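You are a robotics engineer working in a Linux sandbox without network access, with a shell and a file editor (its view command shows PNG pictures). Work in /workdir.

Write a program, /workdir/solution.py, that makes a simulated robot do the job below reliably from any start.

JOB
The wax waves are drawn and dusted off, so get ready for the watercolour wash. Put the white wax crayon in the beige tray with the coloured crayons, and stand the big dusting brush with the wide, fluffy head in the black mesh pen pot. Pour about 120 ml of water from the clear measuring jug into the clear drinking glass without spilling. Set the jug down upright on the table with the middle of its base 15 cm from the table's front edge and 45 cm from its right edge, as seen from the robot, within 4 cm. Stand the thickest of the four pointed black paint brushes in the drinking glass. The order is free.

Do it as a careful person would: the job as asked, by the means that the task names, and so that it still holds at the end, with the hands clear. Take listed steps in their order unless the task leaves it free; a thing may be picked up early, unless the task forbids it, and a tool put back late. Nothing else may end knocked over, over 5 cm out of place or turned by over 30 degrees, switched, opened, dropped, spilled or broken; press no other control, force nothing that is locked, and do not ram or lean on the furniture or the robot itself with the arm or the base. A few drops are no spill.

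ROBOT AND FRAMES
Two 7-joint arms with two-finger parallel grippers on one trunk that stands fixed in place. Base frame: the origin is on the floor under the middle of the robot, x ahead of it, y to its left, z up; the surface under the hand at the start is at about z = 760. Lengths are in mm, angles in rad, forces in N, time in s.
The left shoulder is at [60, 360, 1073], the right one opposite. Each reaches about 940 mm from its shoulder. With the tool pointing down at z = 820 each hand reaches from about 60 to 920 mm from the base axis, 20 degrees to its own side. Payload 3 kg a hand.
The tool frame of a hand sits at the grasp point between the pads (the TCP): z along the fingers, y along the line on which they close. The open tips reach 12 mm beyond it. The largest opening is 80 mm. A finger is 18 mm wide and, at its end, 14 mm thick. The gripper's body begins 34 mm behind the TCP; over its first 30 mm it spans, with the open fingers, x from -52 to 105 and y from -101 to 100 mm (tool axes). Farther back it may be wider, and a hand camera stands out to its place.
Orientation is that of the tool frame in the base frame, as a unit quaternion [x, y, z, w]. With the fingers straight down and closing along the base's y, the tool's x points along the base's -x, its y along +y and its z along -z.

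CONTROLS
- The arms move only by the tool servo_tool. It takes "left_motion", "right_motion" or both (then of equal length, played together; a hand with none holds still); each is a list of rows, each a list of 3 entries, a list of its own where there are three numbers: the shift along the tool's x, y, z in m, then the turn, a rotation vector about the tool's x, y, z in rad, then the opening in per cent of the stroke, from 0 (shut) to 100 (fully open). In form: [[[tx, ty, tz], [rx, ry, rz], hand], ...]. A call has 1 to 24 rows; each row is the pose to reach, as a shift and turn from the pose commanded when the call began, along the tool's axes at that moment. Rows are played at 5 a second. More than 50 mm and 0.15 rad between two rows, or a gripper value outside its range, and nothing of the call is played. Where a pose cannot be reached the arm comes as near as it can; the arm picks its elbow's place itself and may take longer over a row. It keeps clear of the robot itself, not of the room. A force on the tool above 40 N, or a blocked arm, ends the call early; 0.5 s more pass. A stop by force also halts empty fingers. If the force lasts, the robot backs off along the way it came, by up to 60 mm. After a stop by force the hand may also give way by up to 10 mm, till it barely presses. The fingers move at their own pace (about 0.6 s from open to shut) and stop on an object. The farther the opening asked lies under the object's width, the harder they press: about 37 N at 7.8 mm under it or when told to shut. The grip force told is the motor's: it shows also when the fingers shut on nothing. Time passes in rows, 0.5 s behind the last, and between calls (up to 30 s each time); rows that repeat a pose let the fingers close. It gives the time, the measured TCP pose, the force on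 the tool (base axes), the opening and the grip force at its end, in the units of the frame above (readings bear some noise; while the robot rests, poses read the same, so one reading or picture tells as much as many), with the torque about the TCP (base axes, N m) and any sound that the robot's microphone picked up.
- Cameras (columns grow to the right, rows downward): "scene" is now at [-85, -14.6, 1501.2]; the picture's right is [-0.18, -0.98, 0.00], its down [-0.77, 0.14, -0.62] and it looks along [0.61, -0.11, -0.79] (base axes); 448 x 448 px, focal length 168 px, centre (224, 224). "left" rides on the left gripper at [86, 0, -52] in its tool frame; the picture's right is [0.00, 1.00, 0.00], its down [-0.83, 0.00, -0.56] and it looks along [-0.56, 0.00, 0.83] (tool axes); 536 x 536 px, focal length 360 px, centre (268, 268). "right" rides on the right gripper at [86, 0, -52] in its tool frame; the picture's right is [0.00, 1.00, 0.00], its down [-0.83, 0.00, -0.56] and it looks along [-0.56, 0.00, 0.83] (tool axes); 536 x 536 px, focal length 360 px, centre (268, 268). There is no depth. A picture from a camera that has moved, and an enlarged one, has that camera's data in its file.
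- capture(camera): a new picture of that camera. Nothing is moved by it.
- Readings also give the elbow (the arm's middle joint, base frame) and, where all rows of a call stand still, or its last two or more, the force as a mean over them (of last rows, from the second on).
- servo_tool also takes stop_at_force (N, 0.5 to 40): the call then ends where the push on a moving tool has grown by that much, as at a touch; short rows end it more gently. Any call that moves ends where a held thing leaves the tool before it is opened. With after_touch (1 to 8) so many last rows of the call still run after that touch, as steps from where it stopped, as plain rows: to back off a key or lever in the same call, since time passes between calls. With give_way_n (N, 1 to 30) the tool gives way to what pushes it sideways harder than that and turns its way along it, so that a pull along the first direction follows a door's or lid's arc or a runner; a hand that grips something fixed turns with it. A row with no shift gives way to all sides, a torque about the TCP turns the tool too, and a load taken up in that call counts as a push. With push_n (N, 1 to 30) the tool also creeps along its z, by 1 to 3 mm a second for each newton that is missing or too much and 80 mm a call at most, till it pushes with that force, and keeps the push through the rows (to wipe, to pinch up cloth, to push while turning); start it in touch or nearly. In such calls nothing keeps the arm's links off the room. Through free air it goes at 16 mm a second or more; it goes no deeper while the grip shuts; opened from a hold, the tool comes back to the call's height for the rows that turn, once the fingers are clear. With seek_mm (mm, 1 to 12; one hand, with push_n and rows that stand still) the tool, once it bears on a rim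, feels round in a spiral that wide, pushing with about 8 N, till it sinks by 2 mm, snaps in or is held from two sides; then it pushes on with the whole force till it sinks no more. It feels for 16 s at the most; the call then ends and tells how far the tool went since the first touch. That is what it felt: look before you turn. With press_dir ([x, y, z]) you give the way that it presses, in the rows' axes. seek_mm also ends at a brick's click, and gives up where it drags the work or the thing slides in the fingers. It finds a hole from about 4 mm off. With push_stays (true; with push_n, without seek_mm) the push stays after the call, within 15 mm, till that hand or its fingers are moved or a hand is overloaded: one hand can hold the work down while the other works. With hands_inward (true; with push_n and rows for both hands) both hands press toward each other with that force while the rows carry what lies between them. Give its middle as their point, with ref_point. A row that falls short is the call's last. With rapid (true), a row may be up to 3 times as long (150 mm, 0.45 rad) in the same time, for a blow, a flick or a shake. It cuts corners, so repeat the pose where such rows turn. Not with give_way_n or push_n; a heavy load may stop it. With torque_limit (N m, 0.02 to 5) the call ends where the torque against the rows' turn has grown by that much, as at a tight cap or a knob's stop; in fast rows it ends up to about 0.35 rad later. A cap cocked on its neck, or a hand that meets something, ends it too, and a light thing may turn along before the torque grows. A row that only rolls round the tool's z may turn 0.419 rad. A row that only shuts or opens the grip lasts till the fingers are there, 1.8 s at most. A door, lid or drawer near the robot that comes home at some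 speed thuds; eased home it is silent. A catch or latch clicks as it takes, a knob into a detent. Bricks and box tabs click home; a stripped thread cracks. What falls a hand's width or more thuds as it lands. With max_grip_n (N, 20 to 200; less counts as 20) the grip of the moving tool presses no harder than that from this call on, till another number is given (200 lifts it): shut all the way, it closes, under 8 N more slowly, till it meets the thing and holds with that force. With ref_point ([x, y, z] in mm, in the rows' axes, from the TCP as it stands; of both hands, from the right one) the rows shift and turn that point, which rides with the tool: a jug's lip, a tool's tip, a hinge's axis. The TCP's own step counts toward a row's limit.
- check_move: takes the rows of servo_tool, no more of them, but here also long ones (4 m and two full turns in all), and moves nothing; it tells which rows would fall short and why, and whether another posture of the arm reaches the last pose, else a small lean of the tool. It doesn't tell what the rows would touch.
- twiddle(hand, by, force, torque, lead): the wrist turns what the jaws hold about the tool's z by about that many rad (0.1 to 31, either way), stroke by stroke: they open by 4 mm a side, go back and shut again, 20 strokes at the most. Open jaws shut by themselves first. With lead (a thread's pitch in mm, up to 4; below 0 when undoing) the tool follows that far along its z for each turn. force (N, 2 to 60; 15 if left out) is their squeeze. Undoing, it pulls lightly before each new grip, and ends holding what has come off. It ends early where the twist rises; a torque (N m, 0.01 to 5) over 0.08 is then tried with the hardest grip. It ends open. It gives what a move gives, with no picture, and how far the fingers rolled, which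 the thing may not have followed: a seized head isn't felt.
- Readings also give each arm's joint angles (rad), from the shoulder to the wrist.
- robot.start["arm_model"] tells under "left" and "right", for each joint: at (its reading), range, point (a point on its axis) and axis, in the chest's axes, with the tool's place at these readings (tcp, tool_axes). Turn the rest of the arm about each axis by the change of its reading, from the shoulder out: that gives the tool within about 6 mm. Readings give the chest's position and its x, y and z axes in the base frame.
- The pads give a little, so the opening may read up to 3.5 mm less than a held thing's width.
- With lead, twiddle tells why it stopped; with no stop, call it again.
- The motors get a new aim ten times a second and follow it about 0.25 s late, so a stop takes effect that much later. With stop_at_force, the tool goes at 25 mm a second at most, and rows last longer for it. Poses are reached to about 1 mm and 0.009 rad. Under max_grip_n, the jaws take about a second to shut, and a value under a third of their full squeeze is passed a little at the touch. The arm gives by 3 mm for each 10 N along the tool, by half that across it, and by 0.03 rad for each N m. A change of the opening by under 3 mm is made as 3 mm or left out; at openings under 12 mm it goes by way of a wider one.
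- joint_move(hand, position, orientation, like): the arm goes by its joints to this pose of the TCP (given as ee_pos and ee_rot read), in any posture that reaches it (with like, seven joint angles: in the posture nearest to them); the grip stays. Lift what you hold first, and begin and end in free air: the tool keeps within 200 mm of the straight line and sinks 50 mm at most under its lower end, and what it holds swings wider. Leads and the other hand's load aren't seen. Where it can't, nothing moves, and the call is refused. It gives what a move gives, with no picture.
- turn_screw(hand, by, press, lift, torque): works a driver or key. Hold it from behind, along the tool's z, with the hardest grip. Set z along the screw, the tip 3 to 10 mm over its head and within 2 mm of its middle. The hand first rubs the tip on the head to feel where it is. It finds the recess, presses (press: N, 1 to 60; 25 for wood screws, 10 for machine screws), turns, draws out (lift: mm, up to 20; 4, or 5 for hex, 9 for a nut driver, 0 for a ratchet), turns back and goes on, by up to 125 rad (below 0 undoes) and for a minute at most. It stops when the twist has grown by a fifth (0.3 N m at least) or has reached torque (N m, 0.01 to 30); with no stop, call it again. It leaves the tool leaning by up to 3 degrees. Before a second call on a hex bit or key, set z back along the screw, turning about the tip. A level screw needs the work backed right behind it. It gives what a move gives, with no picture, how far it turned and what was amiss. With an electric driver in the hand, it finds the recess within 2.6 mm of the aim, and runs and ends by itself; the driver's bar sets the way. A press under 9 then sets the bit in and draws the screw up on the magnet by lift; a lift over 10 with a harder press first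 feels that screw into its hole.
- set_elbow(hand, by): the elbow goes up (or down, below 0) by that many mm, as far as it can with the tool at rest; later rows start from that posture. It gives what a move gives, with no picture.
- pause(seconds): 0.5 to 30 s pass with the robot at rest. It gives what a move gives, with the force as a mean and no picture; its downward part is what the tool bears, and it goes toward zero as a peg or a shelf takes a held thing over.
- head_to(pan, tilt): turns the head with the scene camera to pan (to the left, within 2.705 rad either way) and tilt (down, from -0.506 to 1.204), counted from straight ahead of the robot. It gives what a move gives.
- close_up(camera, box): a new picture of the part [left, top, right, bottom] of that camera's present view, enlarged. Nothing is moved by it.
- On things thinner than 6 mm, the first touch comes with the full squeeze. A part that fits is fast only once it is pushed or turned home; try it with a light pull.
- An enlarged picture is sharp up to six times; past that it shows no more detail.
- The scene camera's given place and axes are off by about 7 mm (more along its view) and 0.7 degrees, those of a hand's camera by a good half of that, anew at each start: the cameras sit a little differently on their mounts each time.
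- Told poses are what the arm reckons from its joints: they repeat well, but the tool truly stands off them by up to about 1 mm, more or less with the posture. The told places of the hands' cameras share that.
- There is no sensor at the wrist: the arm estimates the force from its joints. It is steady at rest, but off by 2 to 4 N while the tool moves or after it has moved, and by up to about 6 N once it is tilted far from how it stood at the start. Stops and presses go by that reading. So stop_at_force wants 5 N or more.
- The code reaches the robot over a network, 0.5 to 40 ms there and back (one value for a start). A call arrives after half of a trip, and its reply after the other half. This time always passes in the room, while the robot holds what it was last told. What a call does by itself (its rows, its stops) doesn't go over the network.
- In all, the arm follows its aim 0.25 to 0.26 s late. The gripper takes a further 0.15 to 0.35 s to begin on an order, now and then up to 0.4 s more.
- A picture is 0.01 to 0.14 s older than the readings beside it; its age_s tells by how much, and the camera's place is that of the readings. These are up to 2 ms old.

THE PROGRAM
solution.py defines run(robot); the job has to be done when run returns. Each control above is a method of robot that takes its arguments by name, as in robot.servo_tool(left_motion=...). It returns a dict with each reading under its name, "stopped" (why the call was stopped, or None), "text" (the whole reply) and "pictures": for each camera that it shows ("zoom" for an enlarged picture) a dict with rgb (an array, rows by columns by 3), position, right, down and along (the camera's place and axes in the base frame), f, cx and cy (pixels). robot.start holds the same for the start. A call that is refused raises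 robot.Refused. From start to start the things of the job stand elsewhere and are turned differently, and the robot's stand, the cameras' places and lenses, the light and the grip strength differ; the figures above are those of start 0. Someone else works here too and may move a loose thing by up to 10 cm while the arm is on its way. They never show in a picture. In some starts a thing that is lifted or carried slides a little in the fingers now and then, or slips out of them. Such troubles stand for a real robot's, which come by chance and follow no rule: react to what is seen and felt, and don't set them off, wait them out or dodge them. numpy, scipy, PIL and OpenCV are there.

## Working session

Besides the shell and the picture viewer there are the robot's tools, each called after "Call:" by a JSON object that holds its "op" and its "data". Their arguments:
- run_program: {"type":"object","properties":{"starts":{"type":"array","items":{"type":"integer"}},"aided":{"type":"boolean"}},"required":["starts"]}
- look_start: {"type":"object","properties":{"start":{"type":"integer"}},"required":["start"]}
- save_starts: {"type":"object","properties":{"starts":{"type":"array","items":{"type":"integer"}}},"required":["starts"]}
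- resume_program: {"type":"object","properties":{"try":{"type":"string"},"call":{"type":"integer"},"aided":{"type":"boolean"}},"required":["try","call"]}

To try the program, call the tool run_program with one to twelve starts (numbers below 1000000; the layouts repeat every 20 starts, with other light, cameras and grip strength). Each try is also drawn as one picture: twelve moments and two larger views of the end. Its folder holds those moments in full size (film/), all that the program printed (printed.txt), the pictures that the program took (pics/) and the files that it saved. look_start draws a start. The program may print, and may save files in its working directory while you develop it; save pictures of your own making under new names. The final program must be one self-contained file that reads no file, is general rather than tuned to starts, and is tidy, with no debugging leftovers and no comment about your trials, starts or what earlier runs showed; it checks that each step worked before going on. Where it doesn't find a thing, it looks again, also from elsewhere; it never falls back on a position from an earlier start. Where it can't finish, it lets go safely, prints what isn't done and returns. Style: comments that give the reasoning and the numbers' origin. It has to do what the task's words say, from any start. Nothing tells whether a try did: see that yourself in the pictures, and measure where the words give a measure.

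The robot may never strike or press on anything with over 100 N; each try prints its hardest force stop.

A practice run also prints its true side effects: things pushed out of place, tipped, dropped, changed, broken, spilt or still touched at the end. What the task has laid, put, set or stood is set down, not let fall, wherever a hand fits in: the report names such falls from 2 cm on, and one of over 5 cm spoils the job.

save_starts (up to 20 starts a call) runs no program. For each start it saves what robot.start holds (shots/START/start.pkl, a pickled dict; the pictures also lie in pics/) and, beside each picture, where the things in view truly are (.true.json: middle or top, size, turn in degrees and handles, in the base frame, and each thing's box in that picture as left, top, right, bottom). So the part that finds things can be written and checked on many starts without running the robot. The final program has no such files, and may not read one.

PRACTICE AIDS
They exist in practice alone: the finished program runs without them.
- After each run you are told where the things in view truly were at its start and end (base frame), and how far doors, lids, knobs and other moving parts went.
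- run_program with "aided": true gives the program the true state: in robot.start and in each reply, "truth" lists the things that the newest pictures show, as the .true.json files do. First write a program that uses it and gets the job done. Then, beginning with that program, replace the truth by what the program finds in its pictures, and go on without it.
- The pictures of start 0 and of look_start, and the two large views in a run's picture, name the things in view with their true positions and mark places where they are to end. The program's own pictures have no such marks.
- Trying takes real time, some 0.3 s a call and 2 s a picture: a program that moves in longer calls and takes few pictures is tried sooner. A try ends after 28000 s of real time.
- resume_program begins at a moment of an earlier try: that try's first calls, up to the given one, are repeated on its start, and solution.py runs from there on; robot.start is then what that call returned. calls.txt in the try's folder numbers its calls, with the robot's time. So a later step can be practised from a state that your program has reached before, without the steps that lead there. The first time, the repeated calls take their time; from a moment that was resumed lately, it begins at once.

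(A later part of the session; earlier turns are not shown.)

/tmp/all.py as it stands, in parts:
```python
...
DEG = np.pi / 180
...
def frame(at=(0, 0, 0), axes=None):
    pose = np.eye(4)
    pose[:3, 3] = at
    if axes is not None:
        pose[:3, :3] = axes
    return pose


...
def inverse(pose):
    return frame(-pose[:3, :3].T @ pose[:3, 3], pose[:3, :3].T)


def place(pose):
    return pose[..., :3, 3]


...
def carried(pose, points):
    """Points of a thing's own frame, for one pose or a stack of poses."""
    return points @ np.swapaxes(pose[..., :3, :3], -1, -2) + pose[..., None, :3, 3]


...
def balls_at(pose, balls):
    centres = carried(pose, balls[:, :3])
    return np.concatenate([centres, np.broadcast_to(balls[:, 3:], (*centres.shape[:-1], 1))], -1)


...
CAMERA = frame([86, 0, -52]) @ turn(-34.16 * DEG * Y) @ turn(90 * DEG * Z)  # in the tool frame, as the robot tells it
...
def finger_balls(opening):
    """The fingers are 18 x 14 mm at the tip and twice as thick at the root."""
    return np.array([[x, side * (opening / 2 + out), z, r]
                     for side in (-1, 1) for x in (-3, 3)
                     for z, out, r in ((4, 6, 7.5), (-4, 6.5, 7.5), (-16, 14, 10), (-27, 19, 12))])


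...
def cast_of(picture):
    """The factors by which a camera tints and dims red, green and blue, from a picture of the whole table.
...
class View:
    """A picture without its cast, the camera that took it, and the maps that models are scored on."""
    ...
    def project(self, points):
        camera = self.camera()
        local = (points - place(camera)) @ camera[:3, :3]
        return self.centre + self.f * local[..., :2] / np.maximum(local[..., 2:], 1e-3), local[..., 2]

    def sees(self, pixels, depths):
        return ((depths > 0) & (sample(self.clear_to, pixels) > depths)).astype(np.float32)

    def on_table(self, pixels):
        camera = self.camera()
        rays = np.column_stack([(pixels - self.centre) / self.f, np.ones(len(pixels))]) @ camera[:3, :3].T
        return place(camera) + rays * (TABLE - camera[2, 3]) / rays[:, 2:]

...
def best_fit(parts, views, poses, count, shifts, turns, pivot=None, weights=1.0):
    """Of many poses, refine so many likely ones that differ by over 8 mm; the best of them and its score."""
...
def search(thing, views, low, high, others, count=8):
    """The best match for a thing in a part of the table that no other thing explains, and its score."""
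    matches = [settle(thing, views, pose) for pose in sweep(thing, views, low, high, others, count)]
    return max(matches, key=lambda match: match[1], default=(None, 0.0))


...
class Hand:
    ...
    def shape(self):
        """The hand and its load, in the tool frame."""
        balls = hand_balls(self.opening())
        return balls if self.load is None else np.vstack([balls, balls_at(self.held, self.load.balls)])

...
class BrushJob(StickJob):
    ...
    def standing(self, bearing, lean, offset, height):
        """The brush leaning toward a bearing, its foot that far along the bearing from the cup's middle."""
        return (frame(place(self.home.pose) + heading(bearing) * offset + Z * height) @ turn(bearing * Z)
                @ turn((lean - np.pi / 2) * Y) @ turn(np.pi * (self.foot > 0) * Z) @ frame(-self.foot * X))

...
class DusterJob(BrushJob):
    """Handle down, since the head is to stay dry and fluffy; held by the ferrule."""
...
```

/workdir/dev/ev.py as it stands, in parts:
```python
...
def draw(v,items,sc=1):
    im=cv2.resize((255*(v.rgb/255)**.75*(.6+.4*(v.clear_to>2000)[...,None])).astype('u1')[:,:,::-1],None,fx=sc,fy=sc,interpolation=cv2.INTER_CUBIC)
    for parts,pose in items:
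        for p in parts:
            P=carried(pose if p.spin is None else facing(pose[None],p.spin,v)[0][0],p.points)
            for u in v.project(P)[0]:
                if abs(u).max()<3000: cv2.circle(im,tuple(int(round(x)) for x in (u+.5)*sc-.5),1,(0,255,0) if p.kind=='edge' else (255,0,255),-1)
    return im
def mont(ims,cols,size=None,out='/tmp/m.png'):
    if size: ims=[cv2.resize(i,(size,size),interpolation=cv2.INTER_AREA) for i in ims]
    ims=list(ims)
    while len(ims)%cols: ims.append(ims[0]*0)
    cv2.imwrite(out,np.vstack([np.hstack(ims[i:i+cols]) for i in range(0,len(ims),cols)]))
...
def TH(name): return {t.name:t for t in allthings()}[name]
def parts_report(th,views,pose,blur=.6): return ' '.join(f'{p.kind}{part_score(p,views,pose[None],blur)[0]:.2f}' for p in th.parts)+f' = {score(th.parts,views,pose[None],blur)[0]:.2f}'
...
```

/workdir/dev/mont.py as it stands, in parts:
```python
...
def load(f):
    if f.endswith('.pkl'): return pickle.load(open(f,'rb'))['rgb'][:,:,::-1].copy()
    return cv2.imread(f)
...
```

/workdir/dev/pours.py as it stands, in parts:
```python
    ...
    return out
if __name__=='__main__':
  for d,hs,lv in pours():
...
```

```bash
cd /workdir; cat src/b_vision.py; cat dev/ev.py; cat dev/debug.py
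```

```text
# ------------------------------------------------------------------ pictures

# The grey levels over which each colourless feature sets in. The table top stays under
# about 110, steel is mostly over 120 and paper over 160.
GREYS = {"white": (70, 125), "black": (160, 90), "bare": (135, 110), "grey": (-1, 0)}
FAR = 3000.0  # deeper than anything that is looked for


def blurred(image, sigma):
    return cv2.GaussianBlur(image, (0, 0), sigma)


def cast_of(picture):
    """The factors by which a camera tints and dims red, green and blue, from a picture of the whole table.

    Table, wall and robot are colourless and fill most of it; paper, the lightest twentieth, should reach 200.
    """
    pixels = blurred(np.float32(picture["rgb"]), 1).reshape(-1, 3) + 1
    greys = pixels.mean(1, keepdims=True)
    return np.median(pixels / greys, 0) * np.clip(np.percentile(greys, 95) / 200, 0.4, 1)


class View:
    """A picture without its cast, the camera that took it, and the maps that models are scored on."""

    def __init__(self, picture, cast, mount, robot_balls):
        self.rgb = np.float32(picture["rgb"] / cast)
        self.whitest = float(255 / cast.max())  # over this a channel is overexposed, and colours are false
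        self.told = frame(picture["position"],
                          np.column_stack([picture[k] for k in ("right", "down", "along")]))
        self.mount = mount  # how the camera sits off its told place; shared by its views
        self.f = picture["f"]
        self.centre = np.array([picture["cx"], picture["cy"]]) - 0.5
        self.robot_balls = robot_balls
        self.clear_to = self.robot_depths()

    def robot_depths(self):
        """For each pixel, the depth at which the robot is in the way."""
        depths = np.full(self.rgb.shape[:2], FAR, np.float32)
        for pixel, depth, radius in sorted(zip(*self.project(self.robot_balls[:, :3]), self.robot_balls[:, 3]),
                                           key=lambda ball: -ball[1]):
            if depth > 1.5 * radius:
                cv2.circle(depths, tuple(map(int, pixel)), int(1.2 * self.f * radius / depth), depth, -1)
        return depths

    def camera(self):
        return self.told @ frame(self.mount[:3]) @ turn(self.mount[3:])

    def project(self, points):
        camera = self.camera()
        local = (points - place(camera)) @ camera[:3, :3]
        return self.centre + self.f * local[..., :2] / np.maximum(local[..., 2:], 1e-3), local[..., 2]

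    def sees(self, pixels, depths):
        return ((depths > 0) & (sample(self.clear_to, pixels) > depths)).astype(np.float32)

    def on_table(self, pixels):
        camera = self.camera()
        rays = np.column_stack([(pixels - self.centre) / self.f, np.ones(len(pixels))]) @ camera[:3, :3].T
        return place(camera) + rays * (TABLE - camera[2, 3]) / rays[:, 2:]

    def scale(self, point):
        """Pixels to the mm at this point."""
        return self.f / np.linalg.norm(point - place(self.told))

    def map(self, kind, sigma=0.0):
        """A feature map, smoothed by about sigma pixels."""
        return self.smoothed(kind, max(0, int(round(2 * np.log2(max(sigma, 0.5) / 0.5)))))

    @functools.lru_cache(maxsize=72)
    def smoothed(self, kind, level):
        return blurred(self.map(kind), 0.5 * 2 ** (level / 2)) if level else self.feature(kind).astype(np.float32)

    def feature(self, kind):
        if kind == "edge":
            return edge_field(self.map("tone"))
        if kind.startswith("not "):
            return 1 - self.map(kind[4:])
        if kind == "busy":
            return np.minimum(1, np.linalg.norm(self.map("edge"), axis=-1))
        if kind == "relief":  # lighter or darker than the surroundings, whatever the exposure
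            logs = 2 * np.log(self.map("tone") + 20)
            return logs - blurred(logs, 25)
        if kind == "tone":  # the root evens out grain and contrast between dark and light parts
            return 16 * np.sqrt(self.rgb.mean(-1))
        r, g, b = cv2.split(blurred(np.minimum(self.rgb, self.whitest), 0.6))
        grey = (r + g + b) / 3
        if kind in GREYS:
            return ramp(grey, *GREYS[kind]) * ramp(np.ptp([r, g, b], axis=0) / (grey + 15), 0.38, 0.26)
        excess = {"warm": r - b, "green": g - np.maximum(r, b), "blue": b - np.maximum(r, g)}[kind]
        return ramp(excess / (grey + 15), 0.2, 0.5)  # the light tints grey things by less


def edge_field(tone):
    """Edge direction as (cos 2a, sin 2a), with a length that saturates at 1.

    Saturation lets the faint outline of glass count as much as black on white, and
    the doubled angle makes both flanks of a thin line add up.
    """
    smooth = blurred(tone, 0.7)
    gx, gy = (cv2.Scharr(smooth, cv2.CV_32F, dx, 1 - dx) / 32 for dx in (1, 0))
    energy = gx * gx + gy * gy
    floor = 1.0 + 12 * np.percentile(energy[::3, ::3], 35)  # well above the grain
    return np.dstack([gx * gx - gy * gy, 2 * gx * gy]) / (0.5 * energy + 0.5 * blurred(energy, 2) + floor)[..., None]


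def sample(image, pixels):
    """The image at a 2-D array of pixel positions; 0 outside."""
    return cv2.remap(image, np.clip(pixels, -9, 9999).astype(np.float32), None, cv2.INTER_LINEAR)


def table_grid(low, high, step, height=0.0):
    xs, ys = (np.arange(a, b, step) for a, b in zip(low, high))
    return np.dstack([*np.meshgrid(xs, ys, indexing="ij"), np.full((len(xs), len(ys)), TABLE + height)])


# ------------------------------------------------------------------ models and their fit

@dataclass
class Part:
    """Points of a thing that show one feature: an edge, a colour or a contrast."""
    kind: str
    points: np.ndarray
    tangents: np.ndarray = None  # of an edge
    spin: int = None             # of a round body: its axis, about which the points turn to the camera
    weight: float = 1.0
    cover: float = 1.0           # the mean over the points that makes a perfect match
    signs: np.ndarray = 1.0      # of a contrast: +1 at the lighter points, -1 at the darker ones


def ring(radius, height, weight=1.0, count=48):
    angles = np.arange(count) * 2 * np.pi / count
    radii = radius(angles) if callable(radius) else np.full(count, radius)
    points = heading(angles) * radii[:, None] + Z * height
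    return Part("edge", points, unit(np.roll(points, 1, 0) - np.roll(points, -1, 0)), weight=weight)


def lines(ends, spacing=5.0, weight=1.0):
    runs = [balls_along(a, b, spacing)[:, :3] for a, b in ends]
    return Part("edge", np.vstack(runs), np.vstack([np.tile(unit(r[-1] - r[0]), (len(r), 1)) for r in runs]),
                weight=weight)


def flanks(profile, start, end, axis=X, weight=0.5):
    """The two outlines of a round body; the profile lists places on the axis with their radii."""
    along = np.linspace(start, end, 12)
    radii = np.interp(along, *np.transpose(profile))
    return [Part("edge", np.outer(along, axis) + np.outer(radii, side * Y), np.tile(axis, (12, 1)),
                 int(axis.argmax()), weight) for side in (1, -1)]


def patch(kind, xs, ys=(0,), height=0.0, weight=1.0):
    return Part(kind, np.array([[x, y, height] for x in xs for y in ys], float), weight=weight)


def contrast(light, dark, ys, height):
    """So many places along a stick are at least a third lighter than as many others."""
    signs = np.repeat([1, -1], len(dark) * len(ys))
    return replace(patch("relief", (*light, *dark), ys, height), cover=0.15, signs=signs)


def response(view, kind, points, tangents, sigma):
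    """How well the view shows the feature at each point, and whether it sees the point."""
    pixels, depths = view.project(points)
    seen = view.sees(pixels, depths)
    if not seen.any():
        return seen, seen
    value = sample(view.map(kind, sigma), pixels)
    if kind == "edge":
        u, v = np.moveaxis(unit(view.project(points + tangents)[0] - pixels), -1, 0)
        value = value[..., 0] * (v * v - u * u) - value[..., 1] * 2 * u * v
    return value * seen, seen


def mean_of_seen(part, total, count):
    """What is out of sight scores between a match and a miss."""
    doubt = 0.3 * np.maximum(1 - count, 0)
    return (total + doubt * part.cover * (0.2 if part.kind == "edge" else 0.4)) / (count + doubt)


def joint_score(parts, means):
    """A geometric mean, so that one strong part cannot stand in for a missing one."""
    logs = [part.weight * np.log(np.clip(mean / part.cover, 0, 1) + (0.08 if part.kind == "edge" else 0.03))
            for part, mean in zip(parts, means)]
    return np.exp(sum(logs) / sum(part.weight for part in parts))


def facing(poses, axis, view):
    """The poses, spun about their x (0) or z (2) till y lies across the view; and how far it is side-on."""
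    spun, along = poses.copy(), poses[:, :3, axis]
    aside = np.cross(unit(place(view.told) - place(poses)), along)
    spun[:, :3, 1] = unit(aside)
    spun[:, :3, 2 - axis] = np.cross(along, unit(aside))
    return spun, ramp(np.linalg.norm(aside, axis=-1), 0.2, 0.3)


def part_score(part, views, poses, blur):
    total = count = 0
    for view in views:
        spun, side_on = (poses, 1.0) if part.spin is None else facing(poses, part.spin, view)
        points = carried(spun, part.points)
        tangents = None if part.tangents is None else part.tangents @ np.swapaxes(spun[:, :3, :3], 1, 2)
        value, seen = response(view, part.kind, points, tangents, blur * view.scale(points[0, 0]))
        if part.kind == "relief":  # half a contrast tells nothing
            side_on = side_on * seen.min(1)
        total, count = total + (value * part.signs).mean(1) * side_on, count + seen.mean(1) * side_on
    return mean_of_seen(part, total, count)


def score(parts, views, poses, blur=0.6):
    return np.concatenate([joint_score(parts, [part_score(part, views, batch, blur) for part in parts])
                           for batch in np.array_split(poses, 1 + len(poses) // 500)])


def in_sight(parts, view, pose):
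    """The parts of which the view sees at least half, without those that tell what lies beside the thing."""
    return [part for part in parts if not part.kind.startswith("not ")
            and view.sees(*view.project(carried(pose, part.points)[None])).mean() >= 0.5]


def fit(parts, views, pose, shifts, turns, pivot=None, blurs=(2.0, 1.2, 0.6)):
    """The best pose near a guess, and its score, by the cross-entropy method.

    shifts and turns tell how far the guess may be off along and about the pivot's axes.
    """
    pivot = frame(place(pose)) if pivot is None else pivot
    spread = np.array([*shifts, *turns], float)
    free = np.flatnonzero(spread)
    count = 12 * len(free) ** 2

    def poses_for(steps):
        full = np.zeros((len(steps), 6))
        full[:, free] = steps * spread[free]
        moves = np.tile(np.eye(4), (len(steps), 1, 1))
        moves[:, :3, :3], moves[:, :3, 3] = Rotation.from_rotvec(full[:, 3:]).as_matrix(), full[:, :3]
        return pivot @ moves @ inverse(pivot) @ pose

    rng = np.random.default_rng(0)
    mean, covariance = np.zeros(len(free)), np.eye(len(free))
    for blur in np.repeat(blurs, max(3, len(free) - 1)):
        steps = rng.multivariate_normal(mean, covariance, count)
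        merit = np.log(score(parts, views, poses_for(steps), blur))
        merit -= 0.01 * (steps ** 2).sum(1)  # what the views cannot tell stays as it was guessed
        best = steps[np.argsort(-merit)[:count // 6]]
        covariance = 0.2 * covariance + 0.8 * (best - mean).T @ (best - mean) / len(best)
        mean = best.mean(0)
    found = poses_for(mean[None])
    return found[0], float(score(parts, views, found)[0])


def best_fit(parts, views, poses, count, shifts, turns, pivot=None, weights=1.0):
    """Of many poses, refine so many likely ones that differ by over 8 mm; the best of them and its score."""
    points = carried(poses, np.vstack([part.points[[0, -1]] for part in parts]))
    weights = np.broadcast_to(weights, len(poses))
    likely, found = score(parts, views, poses, 2.5) * weights, []
    for _ in range(count):
        index = likely.argmax()
        pose, match = fit(parts, views, poses[index], shifts, turns, poses[index] if pivot is None else pivot)
        found.append((pose, match, match * weights[index]))
        likely[np.linalg.norm(points - points[index], axis=-1).max(1) < 8] = 0
    return max(found, key=lambda entry: entry[2])[:2]


def sweep(thing, views, low, high, others, count):
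    """Likely poses of a thing that rests on the table, from trying every place and turn."""
    step, pad = 3.0, 42  # the pad, in cells, is half the length of the longest thing
    low, high = np.asarray(low, float), np.asarray(high, float)
    layers = {}

    def layer(part, height, tangent=None):
        """The mean of the views on a level plane."""
        key = part.kind, 4 * round(height / 4), tangent
        if key not in layers:
            grid = table_grid(low - pad * step, high + pad * step, step, key[1])
            middle = grid[len(grid) // 2].mean(0)
            pairs = [response(view, part.kind, grid, None if tangent is None else heading(tangent),
                              (1 if tangent is None else 2) * view.scale(middle)) for view in views]
            layers[key] = mean_of_seen(part, *np.sum(pairs, 0, np.float32))
        return layers[key]

    def shifted(image, point):
        i, j = np.round(point[:2] / step).astype(int) + pad
        return image[i:i + image.shape[0] - 2 * pad, j:j + image.shape[1] - 2 * pad]

    def part_map(part, pose):
        points = carried(pose, part.points) - Z * TABLE
        if part.kind != "edge":
            shares = np.full(len(points), part.signs / len(points), np.float32)
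            return sum(share * shifted(layer(part, p[2]), p) for p, share in zip(points, shares))
        tangents = part.tangents @ pose[:3, :3].T
        angles = 2 * np.arctan2(tangents[:, 1], tangents[:, 0]).astype(np.float32)
        return sum(np.cos(a) * shifted(layer(part, p[2], 0.0), p) + np.sin(a) * shifted(layer(part, p[2], 45 * DEG), p)
                   for p, a in zip(points, angles)) / len(points)

    parts = [part for part in thing.parts if part.spin != 2]  # upright flanks lie in no level plane
    yaws = np.arange(thing.yaw_steps) * 2 * np.pi / thing.yaw_steps
    best = which = 0
    for index, yaw in enumerate(yaws):
        scores = joint_score(parts, [part_map(part, thing.resting(0, 0, yaw)) for part in parts])
        best, which = np.maximum(best, scores), np.where(scores > best, index, which)
    poses = []
    while len(poses) < count and best.max() > 0:
        i, j = np.unravel_index(best.argmax(), best.shape)
        cv2.circle(best, (int(j), int(i)), 4, 0, -1)
        pose = thing.resting(low[0] + i * step, low[1] + j * step, yaws[which[i, j]])
        if not any(thing.coincides(pose, other) for other in others):
            poses.append(pose)
    return poses


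def settle(thing, views, pose):
    """Refine the place and turn of a thing at rest."""
    return fit(thing.parts, views, thing.resting_under(pose),
               (3, 3, 0), (0, 0, 0 if thing.yaw_steps == 1 else np.pi / thing.yaw_steps))


def search(thing, views, low, high, others, count=8):
    """The best match for a thing in a part of the table that no other thing explains, and its score."""
    matches = [settle(thing, views, pose) for pose in sweep(thing, views, low, high, others, count)]
    return max(matches, key=lambda match: match[1], default=(None, 0.0))


def fit_perch(thing, views):
    """Find how high and how steeply a stick lies near its place, from the views of two sides."""
    around = place(thing.pose)[:2]
    poses = [pose @ turn(pitch * DEG * Y) for lift in range(0, 41, 8) for pose in sweep(
        replace(thing, perch=frame(lift * Z)), views, around - 40, around + 40, [], 2) for pitch in range(-15, 16, 3)]
    pose, match = best_fit(thing.parts, views, np.array(poses), 4, (3, 2, 3), (0, 2 * DEG, 2 * DEG))
    if match >= 0.9 * thing.least_score:  # the clutter under it spoils its outline
        thing.perch = thing.perch @ inverse(thing.resting_under(pose)) @ pose
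        thing.pose = pose
"""offline helpers"""
import glob,pickle,sys,time,os
src=''.join(open(f).read() for f in sorted(glob.glob('/workdir/src/[a-z]_*.py')))
open('/tmp/all.py','w').write(src); exec(compile(src,'/tmp/all.py','exec'))
np.set_printoptions(precision=2,suppress=True,linewidth=170)
def L(f): return pickle.load(open(f,'rb'))
def tool(st,h): return frame(st[h+'_ee_pos'],Rotation.from_quat(st[h+'_ee_rot']).as_matrix())
def camof(d):
    for h in SIDE:
        if np.linalg.norm(place(tool(d['state'],h)@CAMERA)-d['position'])<10: return h
    return 'scene'
def mkview(d,mounts):
    st=d['state']; cam=camof(d)
    balls=np.vstack([balls_at(tool(st,h),finger_balls(st[h+'_opening']) if h==cam else hand_balls(st[h+'_opening'])) for h in SIDE])
    v=View(d,mounts[cam],balls); v.cam=cam; v.truth=d.get('truth'); v.state=st; return v
NAMES={'glass':'brush glass','pen pot':'pen pot','jug':'measuring jug','tray':'crayon tray','white crayon':'white wax crayon','dusting brush':'soft dusting brush','thick paint brush':'thick paint brush'}
def truepose(th,truth):
    t=truth[NAMES[th.name]]; c=np.array(t.get('centre',t.get('top'))); a=t['yaw']*DEG
    if th.name=='jug': c=c-14.5*heading(a)
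    return th.resting(c[0],c[1],a)
def allthings(): return [make_glass(),make_duster(),make_tray(),make_pot(),make_paint_brush(),make_crayon(),make_jug()]
def draw(v,items,sc=1):
    im=cv2.resize((255*(v.rgb/255)**.75*(.6+.4*(v.clear_to>2000)[...,None])).astype('u1')[:,:,::-1],None,fx=sc,fy=sc,interpolation=cv2.INTER_CUBIC)
    for parts,pose in items:
        for p in parts:
            P=carried(pose if p.spin is None else facing(pose[None],p.spin,v)[0][0],p.points)
            for u in v.project(P)[0]:
                if abs(u).max()<3000: cv2.circle(im,tuple(int(round(x)) for x in (u+.5)*sc-.5),1,(0,255,0) if p.kind=='edge' else (255,0,255),-1)
    return im
def mont(ims,cols,size=None,out='/tmp/m.png'):
    if size: ims=[cv2.resize(i,(size,size),interpolation=cv2.INTER_AREA) for i in ims]
    ims=list(ims)
    while len(ims)%cols: ims.append(ims[0]*0)
    cv2.imwrite(out,np.vstack([np.hstack(ims[i:i+cols]) for i in range(0,len(ims),cols)]))
def newmounts(): return {k:np.zeros(6) for k in ('left','right','scene')}
SURV=sorted(glob.glob('/workdir/runs/00[78]_*'))
def V(run,n):
    d=L(glob.glob(f'/workdir/runs/*{run}/v{n:03d}.pkl')[-1]) if not os.path.isdir(str(run)) else L(f'{run}/v{n:03d}.pkl')
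    v=View.__new__(View); v.whitest=255.; v.__dict__.update(d); v.rgb=v.rgb.astype('f4'); v.clear_to=v.clear_to.astype('f4'); v.maps={}; return v
def TH(name): return {t.name:t for t in allthings()}[name]
def parts_report(th,views,pose,blur=.6): return ' '.join(f'{p.kind}{part_score(p,views,pose[None],blur)[0]:.2f}' for p in th.parts)+f' = {score(th.parts,views,pose[None],blur)[0]:.2f}'
def share_seen(parts, views, pose):
    points = carried(pose, np.vstack([part.points for part in parts]))[None]
    return max(float(view.sees(*view.project(points)).mean()) for view in views)
def jobs_in_order(b): return [CrayonJob(b,b.crayon,b.tray),DusterJob(b,b.duster,b.pot),JugJob(b),PaintBrushJob(b,b.brush,b.glass)]
def survey_of(run):
    "the first survey's views with the calibrated mounts, and the true crayon pose"
    import re
    d=glob.glob(f'/workdir/runs/*{run}')[-1]; vs=[V(run,n) for n in range(7)]; mounts={}
    for n in range(7,40):
        w=V(run,n); mounts[w.cam]=w.mount
        if len(mounts)==2: break
    for v in vs: v.mount=mounts[v.cam]; v.clear_to=v.robot_depths()
    x,y=map(float,re.search(r'survey \d+ \(([-\d.]+),([-\d.]+)',open(d+'/log.txt').read()).groups())
    corner=frame([round((x-20)/50)*50+20,round(y/50)*50,760])
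    return vs,corner,TH('white crayon').resting(corner[0,3]+466,corner[1,3]+805,93*DEG)
RUNS=[f'013_start{s}' for s in (62,64,74,75,91)]+[f'019_start{s}' for s in (101,103,105,106,107,108,109,116)]


# ---- DEV ONLY
import pickle as _pk, time as _tm, os as _os, traceback as _tb
_N=[0]; _T0=_tm.time(); _B=[]
def _log(*a):
    with open('log.txt','a') as f: print(f'[{_tm.time()-_T0:.0f}|{_B[0].left.readings["t"] if _B else 0:.0f}]',*a,file=f)
def _ps(p): return 'None' if p is None else f'({p[0,3]:.1f},{p[1,3]:.1f},{p[2,3]:.1f} y{azimuth(p[:3,0])/DEG:.0f} t{np.arccos(np.clip(abs(p[2,2]),0,1))/DEG:.0f})'
def _wrap(owner,name,after):
    g=globals(); f=g[name] if owner is None else getattr(owner,name)
    def w(*a,**k):
        r=f(*a,**k)
        try: after(r,*a,**k)
        except Exception as e: _log('debug error',name,repr(e))
        return r
    g.__setitem__(name,w) if owner is None else setattr(owner,name,w)
def _look(v,hand,*a):
    v.n=_N[0]; _N[0]+=1
    _pk.dump(dict(rgb=v.rgb.astype('f2'),whitest=v.whitest,told=v.told,mount=v.mount.copy(),f=v.f,centre=v.centre,clear_to=v.clear_to.astype('f2'),robot_balls=v.robot_balls,own=hand.pose(),own_held=hand.held,cam=hand.name,n=v.n,other=hand.other.pose(),held=hand.other.held,poses={t.name:t.pose for t in _B[0].things}),open(f'v{v.n:03d}.pkl','wb'))
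_wrap(Hand,'look',_look)
_wrap(Bench,'__init__',lambda r,s,robot:_B.append(s))
_F=[]
_wrap(None,'fit',lambda r,parts,views,*a,**k:_F.append(r))
_wrap(Bench,'search_table',lambda r,s,t:_log('table',t.name,r,_ps(t.pose),np.sort([f[1] for f in _F[-8:]])[::-1][:3].round(2)))
_wrap(Bench,'survey',lambda r,s:_log('survey',len(s.overview),_ps(s.corner)))
_wrap(Bench,'spot',lambda r,s,t,vs:_log('spot',t.name,[v.n for v in vs],r,_ps(t.pose),f'same {_F[-9][1]:.2f} other',round(max([f[1] for f in _F[-8:] if apart(f[0],_F[-9][0])[0]>12]+[0]),2)))
_G=[(0,0)]
_wrap(None,'best_fit',lambda r,*a,**k:_G.append(r))
_wrap(None,'fit_perch',lambda r,t,vs:_log('perch',t.name,[v.n for v in vs],round(_G[-1][1],2),_ps(t.pose)))
_wrap(Job,'measure_hold',lambda r,s,h,v,*a,**k:_log('hold',s.thing.name,v.n,r,f'{_G[-1][1]:.2f}',(rotation_of(h.held@inverse(h.held0))/DEG).round(1),place(h.held@inverse(h.held0)).round(1),_ps(h.pose()@h.held)))
def _take(r,s,h,g): tool,held=g.tool,g.held; h.held0=held; _log('took',s.thing.name,h.name,_ps(tool),'at',place(inverse(held)).round(0),'width',h.width,h.readings[h.name+'_finger_force'])
_wrap(Job,'take',_take)
_wrap(Bench,'go_to_best',lambda r,s,h,c,p:_log('best',h.name,r,None if r is None else (round(float(c[r]),1),int((c<c[r]).sum())),int(np.isfinite(c).sum()),_ps(h.pose()),h.joints().round(1)))
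_wrap(Hand,'feel_toward',lambda r,h,g,*a:r and _log('felt',h.name,round(r,1),_ps(h.pose()),h.readings[h.name+'_ft_force']))
_wrap(Hand,'can_follow',lambda r,h,p,*a:r or _log('cannot',h.name,_ps(p[-1])))
_wrap(None,'changed_level',lambda r,g,b,v:_log('level',v.n,r,r and round(volume_at(g,r))))
_wrap(None,'calm_level',lambda r,g,v,x:_log('calm',x,r))
_wrap(BrushJob,'seen_standing',lambda r,s,v:_log('standing',[w.n for w in v],r,round(max(f[1] for f in _F[-6:]),2),_ps(s.thing.pose)))
_wrap(Trouble,'__init__',lambda r,s,m:_log('TROUBLE',m))
_wrap(CrayonJob,'measure_hold',lambda r,s,h,v,*a,**k:_log('hold crayon',_N[0]-1,(rotation_of(h.held@inverse(h.held0))/DEG).round(1),place(h.held@inverse(h.held0)).round(1)))
for _c in (StickJob,Job): _wrap(_c,'just_moved',lambda r,s,h:_log('just_moved',s.thing.name,_N[0]-1,r))
_wrap(Bench,'route',lambda r,s,h,g,z:h.load is s.jug and _log('route',z))
_cf=Bench.confirm
def _confirm(t,v,p):
    r=_cf(t,v,p); _log('confirm',t.name,v.n,r,len(p),round(_F[-1][1],2),_ps(t.pose)); return r
Bench.confirm=staticmethod(_confirm)
_run=run
def run(robot):
    try: _run(robot)
    except Exception as e: _log('CRASH',_tb.format_exc()); print('CRASH',repr(e))
    import resource; _log('end',resource.getrusage(0).ru_maxrss//1024,'MB',round(_tm.process_time()))
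```

```bash
cd /workdir; cat src/f_arm.py; ls runs; ls runs/039_start299 runs/039_start299/pics | head -80; cat runs/039_start299/calls.txt | sed -n 70,125p | cut -c1-200; df -h /workdir
```

```text
# ------------------------------------------------------------------ the arms

MOST_ROWS = 24  # in one call


class Trouble(Exception):
    """A step did not go as planned."""


class Lost(Trouble):
    """A thing is nowhere to be seen, so that it is no use to try again at once."""


class Kinematics:
    """An arm's model, to rank many poses at once; check_move then has the last word."""

    def __init__(self, model, chest, side):
        self.side = side
        self.at, self.limits = np.array(model["at"]), np.array(model["range"])
        self.limits[3, 0], self.limits[5, 0] = 0.5, 0.1  # short of a stretched elbow or wrist
        self.points = carried(chest, np.array(model["point"]))
        self.axes = unit(np.array(model["axis"])) @ chest[:3, :3].T
        self.tool = chest @ frame(model["tcp"], np.transpose(model["tool_axes"]))
        self.pedestal = balls_along(self.points[0] - 330 * Z, self.points[0] + 50 * Z, 90, 50)

    def forward(self, joints):
        """Tool poses, and the point and axis of every joint, for rows of joint angles."""
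        pose, points, axes = np.tile(np.eye(4), (len(joints), 1, 1)), [], []
        for point, axis, angles in zip(self.points, self.axes, (joints - self.at).T):
            points.append(pose[:, :3, :3] @ point + place(pose))
            axes.append(pose[:, :3, :3] @ axis)
            link = np.tile(np.eye(4), (len(joints), 1, 1))
            link[:, :3, :3] = Rotation.from_rotvec(np.outer(angles, axis)).as_matrix()
            link[:, :3, 3] = point - link[:, :3, :3] @ point
            pose = pose @ link
        return pose @ self.tool, np.stack(points, 1), np.stack(axes, 1)

    def bearing(self, pose):
        """Of the wrist from the shoulder."""
        return azimuth(place(pose) - WRIST * pose[:3, 2] - self.points[0])

    def solve(self, poses):
        """Joint angles with the elbow straight up, by damped least squares; and how far they stay from their limits."""
        joints = np.array([[-self.side * self.bearing(pose), 0.2, 0, 1.8, 0, 1.2,
                            self.side * (swing_and_yaw(pose)[1] - self.bearing(pose) - np.pi)] for pose in poses])
        lever = 200.0  # mm that weigh as much as a radian
        for _ in range(18):
            tools, points, axes = self.forward(joints)
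            twist = Rotation.from_matrix(poses[:, :3, :3] @ np.swapaxes(tools[:, :3, :3], 1, 2)).as_rotvec()
            error = np.hstack([(place(poses) - place(tools)) / lever, twist])
            slopes = np.concatenate([np.cross(axes, place(tools)[:, None] - points) / lever, axes], -1)
            slopes[:, 2] = 0  # the third joint would swing the elbow aside
            step = np.linalg.solve(slopes @ np.swapaxes(slopes, 1, 2) + 0.003 * np.eye(7),
                                   slopes @ error[..., None])[..., 0]
            joints += step / np.maximum(1, np.abs(step).max(1, keepdims=True) / 0.35)
        joints[:, 6] = nearest_turn(joints[:, 6], self.limits[6].mean())
        leeway = [1, 1, 1, 3, 1, 1, 1]  # a nearly folded elbow still works well
        margin = np.minimum(joints - self.limits[:, 0], (self.limits[:, 1] - joints) * leeway).min(1)
        return joints, np.where(np.abs(error).max(1) < 0.01, margin, -1.0)

    def forearm_balls(self, joints):
        """From the elbow to the wrist; the links are about 150 mm thick at their joints."""
        points = self.forward(joints)[1]
        centres = np.linspace(points[:, 3], points[:, 5], 8, axis=1)
        return np.concatenate([centres, np.full((len(joints), 8, 1), 75.0)], -1)

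    def upper_balls(self, joints):
        points = self.forward(joints[None])[1][0]
        return np.vstack([self.pedestal, balls_along(points[0], points[3], 80, 50)])


def eased(count):
    """Shares of a way, one a row, with a gentle start and end; no step is over 1 / count."""
    steps = np.concatenate([[0.4], np.ones(int(np.ceil(count))), [0.4]]) if count > 1 else np.ones(1)
    return np.cumsum(steps) / steps.sum()


def straight(start, goal, step, spin=0.1):
    """Rows from one pose to another, at most step mm and spin rad apart."""
    distance, angle = apart(start, goal)
    twist = rotation_of(inverse(start) @ goal)
    return [frame((place(goal) - place(start)) * share) @ start @ turn(twist * share)
            for share in eased(max(distance / step, angle / spin))]


class Hand:
    """One arm with its gripper and camera."""

    def __init__(self, robot, name, readings):
        self.robot, self.name, self.readings = robot, name, readings
        chest = frame(readings["chest position"], np.transpose(readings["chest axes"]))
        self.arm = Kinematics(robot.start["arm_model"][name], chest, SIDE[name])
        self.other = None
        self.mount = np.zeros(6)
        self.cast = cast_of(robot.start["pictures"][name])
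        self.asked_opening = self.opening()
        self.load = None  # the thing that it holds
        self.held = None  # that thing's pose in the tool frame
        self.width = None  # the opening at which the fingers met it

    def pose(self):
        return frame(self.readings[self.name + "_ee_pos"],
                     Rotation.from_quat(self.readings[self.name + "_ee_rot"]).as_matrix())

    def joints(self):
        return np.array(self.readings[self.name + "_joint angles"])

    def opening(self):
        return self.readings[self.name + "_opening"]

    def shape(self):
        """The hand and its load, in the tool frame."""
        balls = hand_balls(self.opening())
        return balls if self.load is None else np.vstack([balls, balls_at(self.held, self.load.balls)])

    def body(self):
        """The whole arm as it stands."""
        return np.vstack([balls_at(self.pose(), hand_balls(self.opening())),
                          self.arm.forearm_balls(self.joints()[None])[0], self.arm.upper_balls(self.joints())])

    def look(self, point=None, reach=None):
        """A picture; given a point, one enlarged to so many mm around it."""
        if point is None:
            picture = self.robot.capture(camera=self.name)["pictures"][self.name]
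        else:
            lens = self.robot.start["pictures"][self.name]
            local = carried(inverse(self.pose() @ CAMERA), point[None])[0]
            half = int(min(lens["cx"], lens["f"] * reach / local[2]))
            u, v = map(int, np.clip(lens["cx"] + lens["f"] * local[:2] / local[2], half, 2 * lens["cx"] - half))
            picture = self.robot.close_up(camera=self.name,
                                          box=[u - half, v - half, u + half, v + half])["pictures"]["zoom"]
        fingers = balls_at(self.pose(), finger_balls(self.opening()))
        return View(picture, self.cast, self.mount, np.vstack([fingers, self.arm.pedestal, self.other.body()]))

    def rows(self, poses):
        """The poses as servo_tool and check_move take them; 1 per cent of the stroke is 0.8 mm."""
        percent, rows, twist = float(np.clip(self.asked_opening / 0.8, 0, 100)), [], np.zeros(3)
        for step in inverse(self.pose()) @ np.array(poses):
            short = rotation_of(step)  # past half a turn, the way round has to stay that of the last row
            twist = min((short, short - 2 * np.pi * unit(short)), key=lambda way: np.linalg.norm(way - twist))
            rows.append([(place(step) / 1000).tolist(), twist.tolist(), percent])
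        return {self.name + "_motion": rows}

    def can_follow(self, poses, then=()):
        """Ask the robot whether the arm can go this way, and on through a few more poses."""
        picks = np.unique(np.linspace(0, len(poses) - 1, MOST_ROWS - len(then)).round().astype(int))
        reply = self.robot.check_move(**self.rows([poses[k] for k in picks] + list(then)))
        return not any("would fall short" in key for key in reply)

    def follow(self, poses, **options):
        """Play the rows. Returns whether they ran to their end, which only a touch that was asked for prevents."""
        for first in range(0, len(poses), MOST_ROWS):
            rows = poses[first:first + MOST_ROWS]
            self.readings.update(self.robot.servo_tool(**self.rows(rows), **options))
            if self.load is not None and self.opening() < 0.5 * self.width - 1:
                thing, self.load = self.load, None
                thing.pose, thing.fallen = thing.resting_under(self.pose() @ self.held), True
                raise Trouble(f"the {thing.name} slipped out of the fingers")
            if self.readings["stopped"]:
                if "stop_at_force" in options:
                    return False
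                raise Trouble(f"the {self.name} arm was stopped: {self.readings['stopped']}")
            distance, angle = apart(self.pose(), rows[-1])
            if distance > 8 or angle > 0.06:  # far more than a load bends the arm
                raise Trouble(f"the {self.name} arm fell short")
        return True

    def move(self, goal, step=30.0):
        self.follow(straight(self.pose(), goal, step))

    def feel_toward(self, goal, step=5.0):
        """Go slowly till the goal or a touch, and return how far off the goal still is.

        The force reading wanders by some 4 N, so a stop is a touch only when it comes again at the same place.
        """
        left = np.inf
        while not self.follow(straight(self.pose(), goal, step), stop_at_force=6.0):
            before, left = left, apart(self.pose(), goal)[0]
            if before - left < 2.0 or left < 1.0:
                return left
        return 0.0

    def set_opening(self, opening):
        if abs(opening - self.asked_opening) > 1:
            self.asked_opening = opening
            self.follow([self.pose()] * 5)  # the fingers need up to a second
002_start0
003_start0
004_start1
005_start5
006_start5
007_start20
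007_start21
007_start22
007_start23
008_start24
008_start25
008_start26
008_start27
008_start28
008_start29
008_start30
008_start31
008_start32
008_start34
008_start36
008_start38
009_start13
009_start19
009_start9
010_start13
010_start17
010_start19
010_start5
010_start7
011_start40
011_start51
012_start42
012_start43
012_start44
012_start45
012_start46
012_start54
012_start55
012_start56
012_start57
012_start71
013_start62
013_start64
013_start74
013_start75
013_start91
014_start75
015_start75
016_start75
017_start75
018_start75
019_start101
019_start103
019_start105
019_start106
019_start107
019_start108
019_start109
019_start116
020_start110
020_start112
020_start113
020_start117
020_start118
020_start119
020_start135
020_start136
021_start10
022_start1
022_start11
022_start13
022_start14
022_start3
022_start5
022_start7
022_start9
023_start0
023_start12
023_start15
023_start16
023_start2
023_start4
023_start6
023_start8
024_start200
024_start201
024_start202
024_start203
024_start204
024_start205
024_start206
024_start207
025_start208
025_start209
025_start210
025_start211
025_start212
025_start213
025_start214
025_start215
026_start13
026_start9
027_start12
027_start14
027_start16
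027_start17
027_start4
027_start5
028_start216
028_start217
028_start218
028_start219
028_start220
028_start221
028_start222
028_start223
029_start1
029_start12
029_start13
029_start17
029_start19
029_start3
029_start7
030_start224
030_start225
030_start226
030_start228
030_start229
030_start230
030_start231
030_start234
031_start227
031_start232
031_start233
031_start235
031_start236
031_start237
031_start238
031_start239
031_start244
031_start248
032_start240
032_start241
032_start242
032_start243
032_start245
032_start246
032_start247
032_start249
032_start250
032_start251
032_start254
032_start255
033_start219
033_start224
033_start243
033_start246
034_start252
034_start253
034_start256
034_start257
034_start258
034_start259
034_start263
034_start266
035_start200
035_start201
035_start202
035_start203
035_start205
035_start210
036_start0
036_start1
036_start10
036_start2
036_start3
037_start280
037_start281
037_start282
037_start283
037_start284
037_start285
037_start286
038_start287
038_start288
038_start289
038_start290
038_start291
038_start292
038_start293
039_start294
039_start295
039_start296
039_start297
039_start298
039_start299
runs/039_start299:
calls.txt
film
film.png
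pics
printed.txt
solution.py

runs/039_start299/pics:
000_left.json
000_left.png
000_right.json
000_right.png
000_scene.json
000_scene.png
003_left.json
003_left.png
006_right.json
006_right.png
010_right.json
010_right.png
013_right.json
013_right.png
017_left.json
017_left.png
022_left.json
022_left.png
026_left.json
026_left.png
035_left.json
035_left.png
044_left.json
044_left.png
047_left.json
047_left.png
055_zoom.json
055_zoom.png
056_left.json
056_left.png
062_zoom.json
062_zoom.png
068_left.json
068_left.png
069_zoom.json
069_zoom.png
079_right.json
079_right.png
080_left.json
080_left.png
086_left.json
086_left.png
102_zoom.json
102_zoom.png
106_zoom.json
106_zoom.png
111_zoom.json
111_zoom.png
120_left.json
120_left.png
121_right.json
121_right.png
126_left.json
126_left.png
138_zoom.json
138_zoom.png
141_zoom.json
141_zoom.png
143_zoom.json
143_zoom.png
145_zoom.json
145_zoom.png
146_zoom.json
146_zoom.png
148_zoom.json
148_zoom.png
150_zoom.json
150_zoom.png
153_zoom.json
153_zoom.png
155_zoom.json
70 145.0 s capture
71 147.3 s servo_tool
72 149.0 s servo_tool
73 149.2 s check_move
74 154.5 s servo_tool
75 159.8 s servo_tool
76 159.9 s check_move
77 160.3 s servo_tool
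78 160.3 s check_move
79 164.3 s servo_tool
80 166.8 s servo_tool
81 166.9 s check_move
82 169.8 s servo_tool
83 169.8 s close_up
84 170.9 s check_move
85 176.3 s servo_tool
86 177.6 s servo_tool
87 177.6 s close_up
88 177.9 s check_move
89 183.3 s servo_tool
90 185.2 s servo_tool
91 185.3 s close_up
92 186.9 s check_move
93 192.2 s servo_tool
94 194.3 s servo_tool
95 194.6 s check_move
96 197.5 s servo_tool
97 197.8 s check_move
98 203.1 s servo_tool
99 203.2 s capture
100 203.5 s capture
101 204.3 s servo_tool
102 208.3 s servo_tool
103 210.4 s servo_tool
104 210.4 s capture
105 212.9 s servo_tool
106 214.7 s servo_tool
107 214.8 s check_move
108 220.2 s servo_tool
109 220.4 s check_move
110 224.9 s servo_tool
111 225.1 s check_move
112 230.4 s servo_tool
113 232.0 s servo_tool
114 232.0 s close_up
115 233.9 s servo_tool
116 235.9 s servo_tool
117 235.9 s close_up
118 238.2 s servo_tool
119 238.2 s close_up
120 240.4 s servo_tool
121 240.4 s close_up
122 240.7 s close_up
123 242.0 s servo_tool
124 242.0 s close_up
125 243.6 s servo_tool
Filesystem      Size  Used Avail Use% Mounted on
/dev/vda        252G   18G   64G  22% /
```

```bash
cd /workdir; grep -H " standing " runs/02[4-9]*/log.txt runs/03*/log.txt | sed -e 's#runs/##' -e 's#/log.txt:\[[0-9|]*\]##' | awk '{print}' > /tmp/st.txt; wc -l /tmp/st.txt; cat /tmp/st.txt | cut -c1-90 | awk 'NR<=250' | column -c 200 | head -130
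```

```text
196 /tmp/st.txtbash: column: command not found
```

```bash
cd /workdir/dev; cat > st1.py <<'E'
from ev import *
import json
def PV(d,name,cam='left'):
    def pic(n):
        j={k:np.array(x) for k,x in json.load(open(f'{d}/pics/{n}.json')).items()}; j['rgb']=cv2.imread(f'{d}/pics/{n}.png')[:,:,::-1]; return j
    j=pic(name); told=frame(j['position'],np.column_stack([j[k] for k in ('right','down','along')]))
    return View(j,cast_of(pic('000_'+cam)),np.zeros(6),balls_at(told@inverse(CAMERA),finger_balls(80)))
if __name__=='__main__':
    d='/workdir/runs/039_start299'; ims=[]
    for n in ('102_zoom','106_zoom','111_zoom'):
        v=PV(d,n); pot=TH('pen pot'); c=v.on_table(np.array([v.rgb.shape[:2]])/2.)[0]
        pot.pose,m=search(pot,[v],c[:2]-200,c[:2]+200,[])
        job=DusterJob.__new__(DusterJob); job.thing=TH('dusting brush'); job.home=pot
        (floor,_),(rim,radius)=pot.profile
        parts=[p for p in job.thing.parts if abs(p.points[:,0].mean()-job.foot)>rim]
        poses=np.array([job.standing(b,l,radius-8-(rim-floor)*np.tan(l),floor) for b in np.arange(0,360,3)*DEG for l in np.arange(18,43,2)*DEG])
        pose,match=best_fit(parts,[v],poses,6,(1.5,3,3),(0,2*DEG,2*DEG))
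        print(n,place(pot.pose),round(m,2),round(match,2),place(pose),parts_report(replace(job.thing,parts=parts),[v],pose), [round(float(v.sees(*v.project(carried(pose,p.points)[None])).mean()),1) for p in parts])
        ims.append(draw(v,[(parts,pose),(pot.parts,pot.pose)]))
    mont(ims,3,600)
E
python st1.py
```

```text
102_zoom [580.17 385.38 760.  ] 0.84 0.6 [575.96 362.08 851.54] warm0.94 warm0.61 white0.61 edge0.26 edge0.33 edge0.30 = 0.60 [1.0, 1.0, 1.0, 1.0, 1.0, 1.0]
106_zoom [576.57 374.72 760.  ] 0.83 0.38 [551.79 390.82 858.15] warm0.40 warm0.40 white0.40 edge0.20 edge0.20 edge0.20 = 0.38 [1.0, 1.0, 1.0, 1.0, 1.0, 1.0]
111_zoom [581.3  384.12 760.  ] 0.82 0.38 [610.85 384.12 858.15] warm0.40 warm0.40 white0.40 edge0.20 edge0.20 edge0.20 = 0.38 [1.0, 1.0, 1.0, 1.0, 1.0, 1.0]
```

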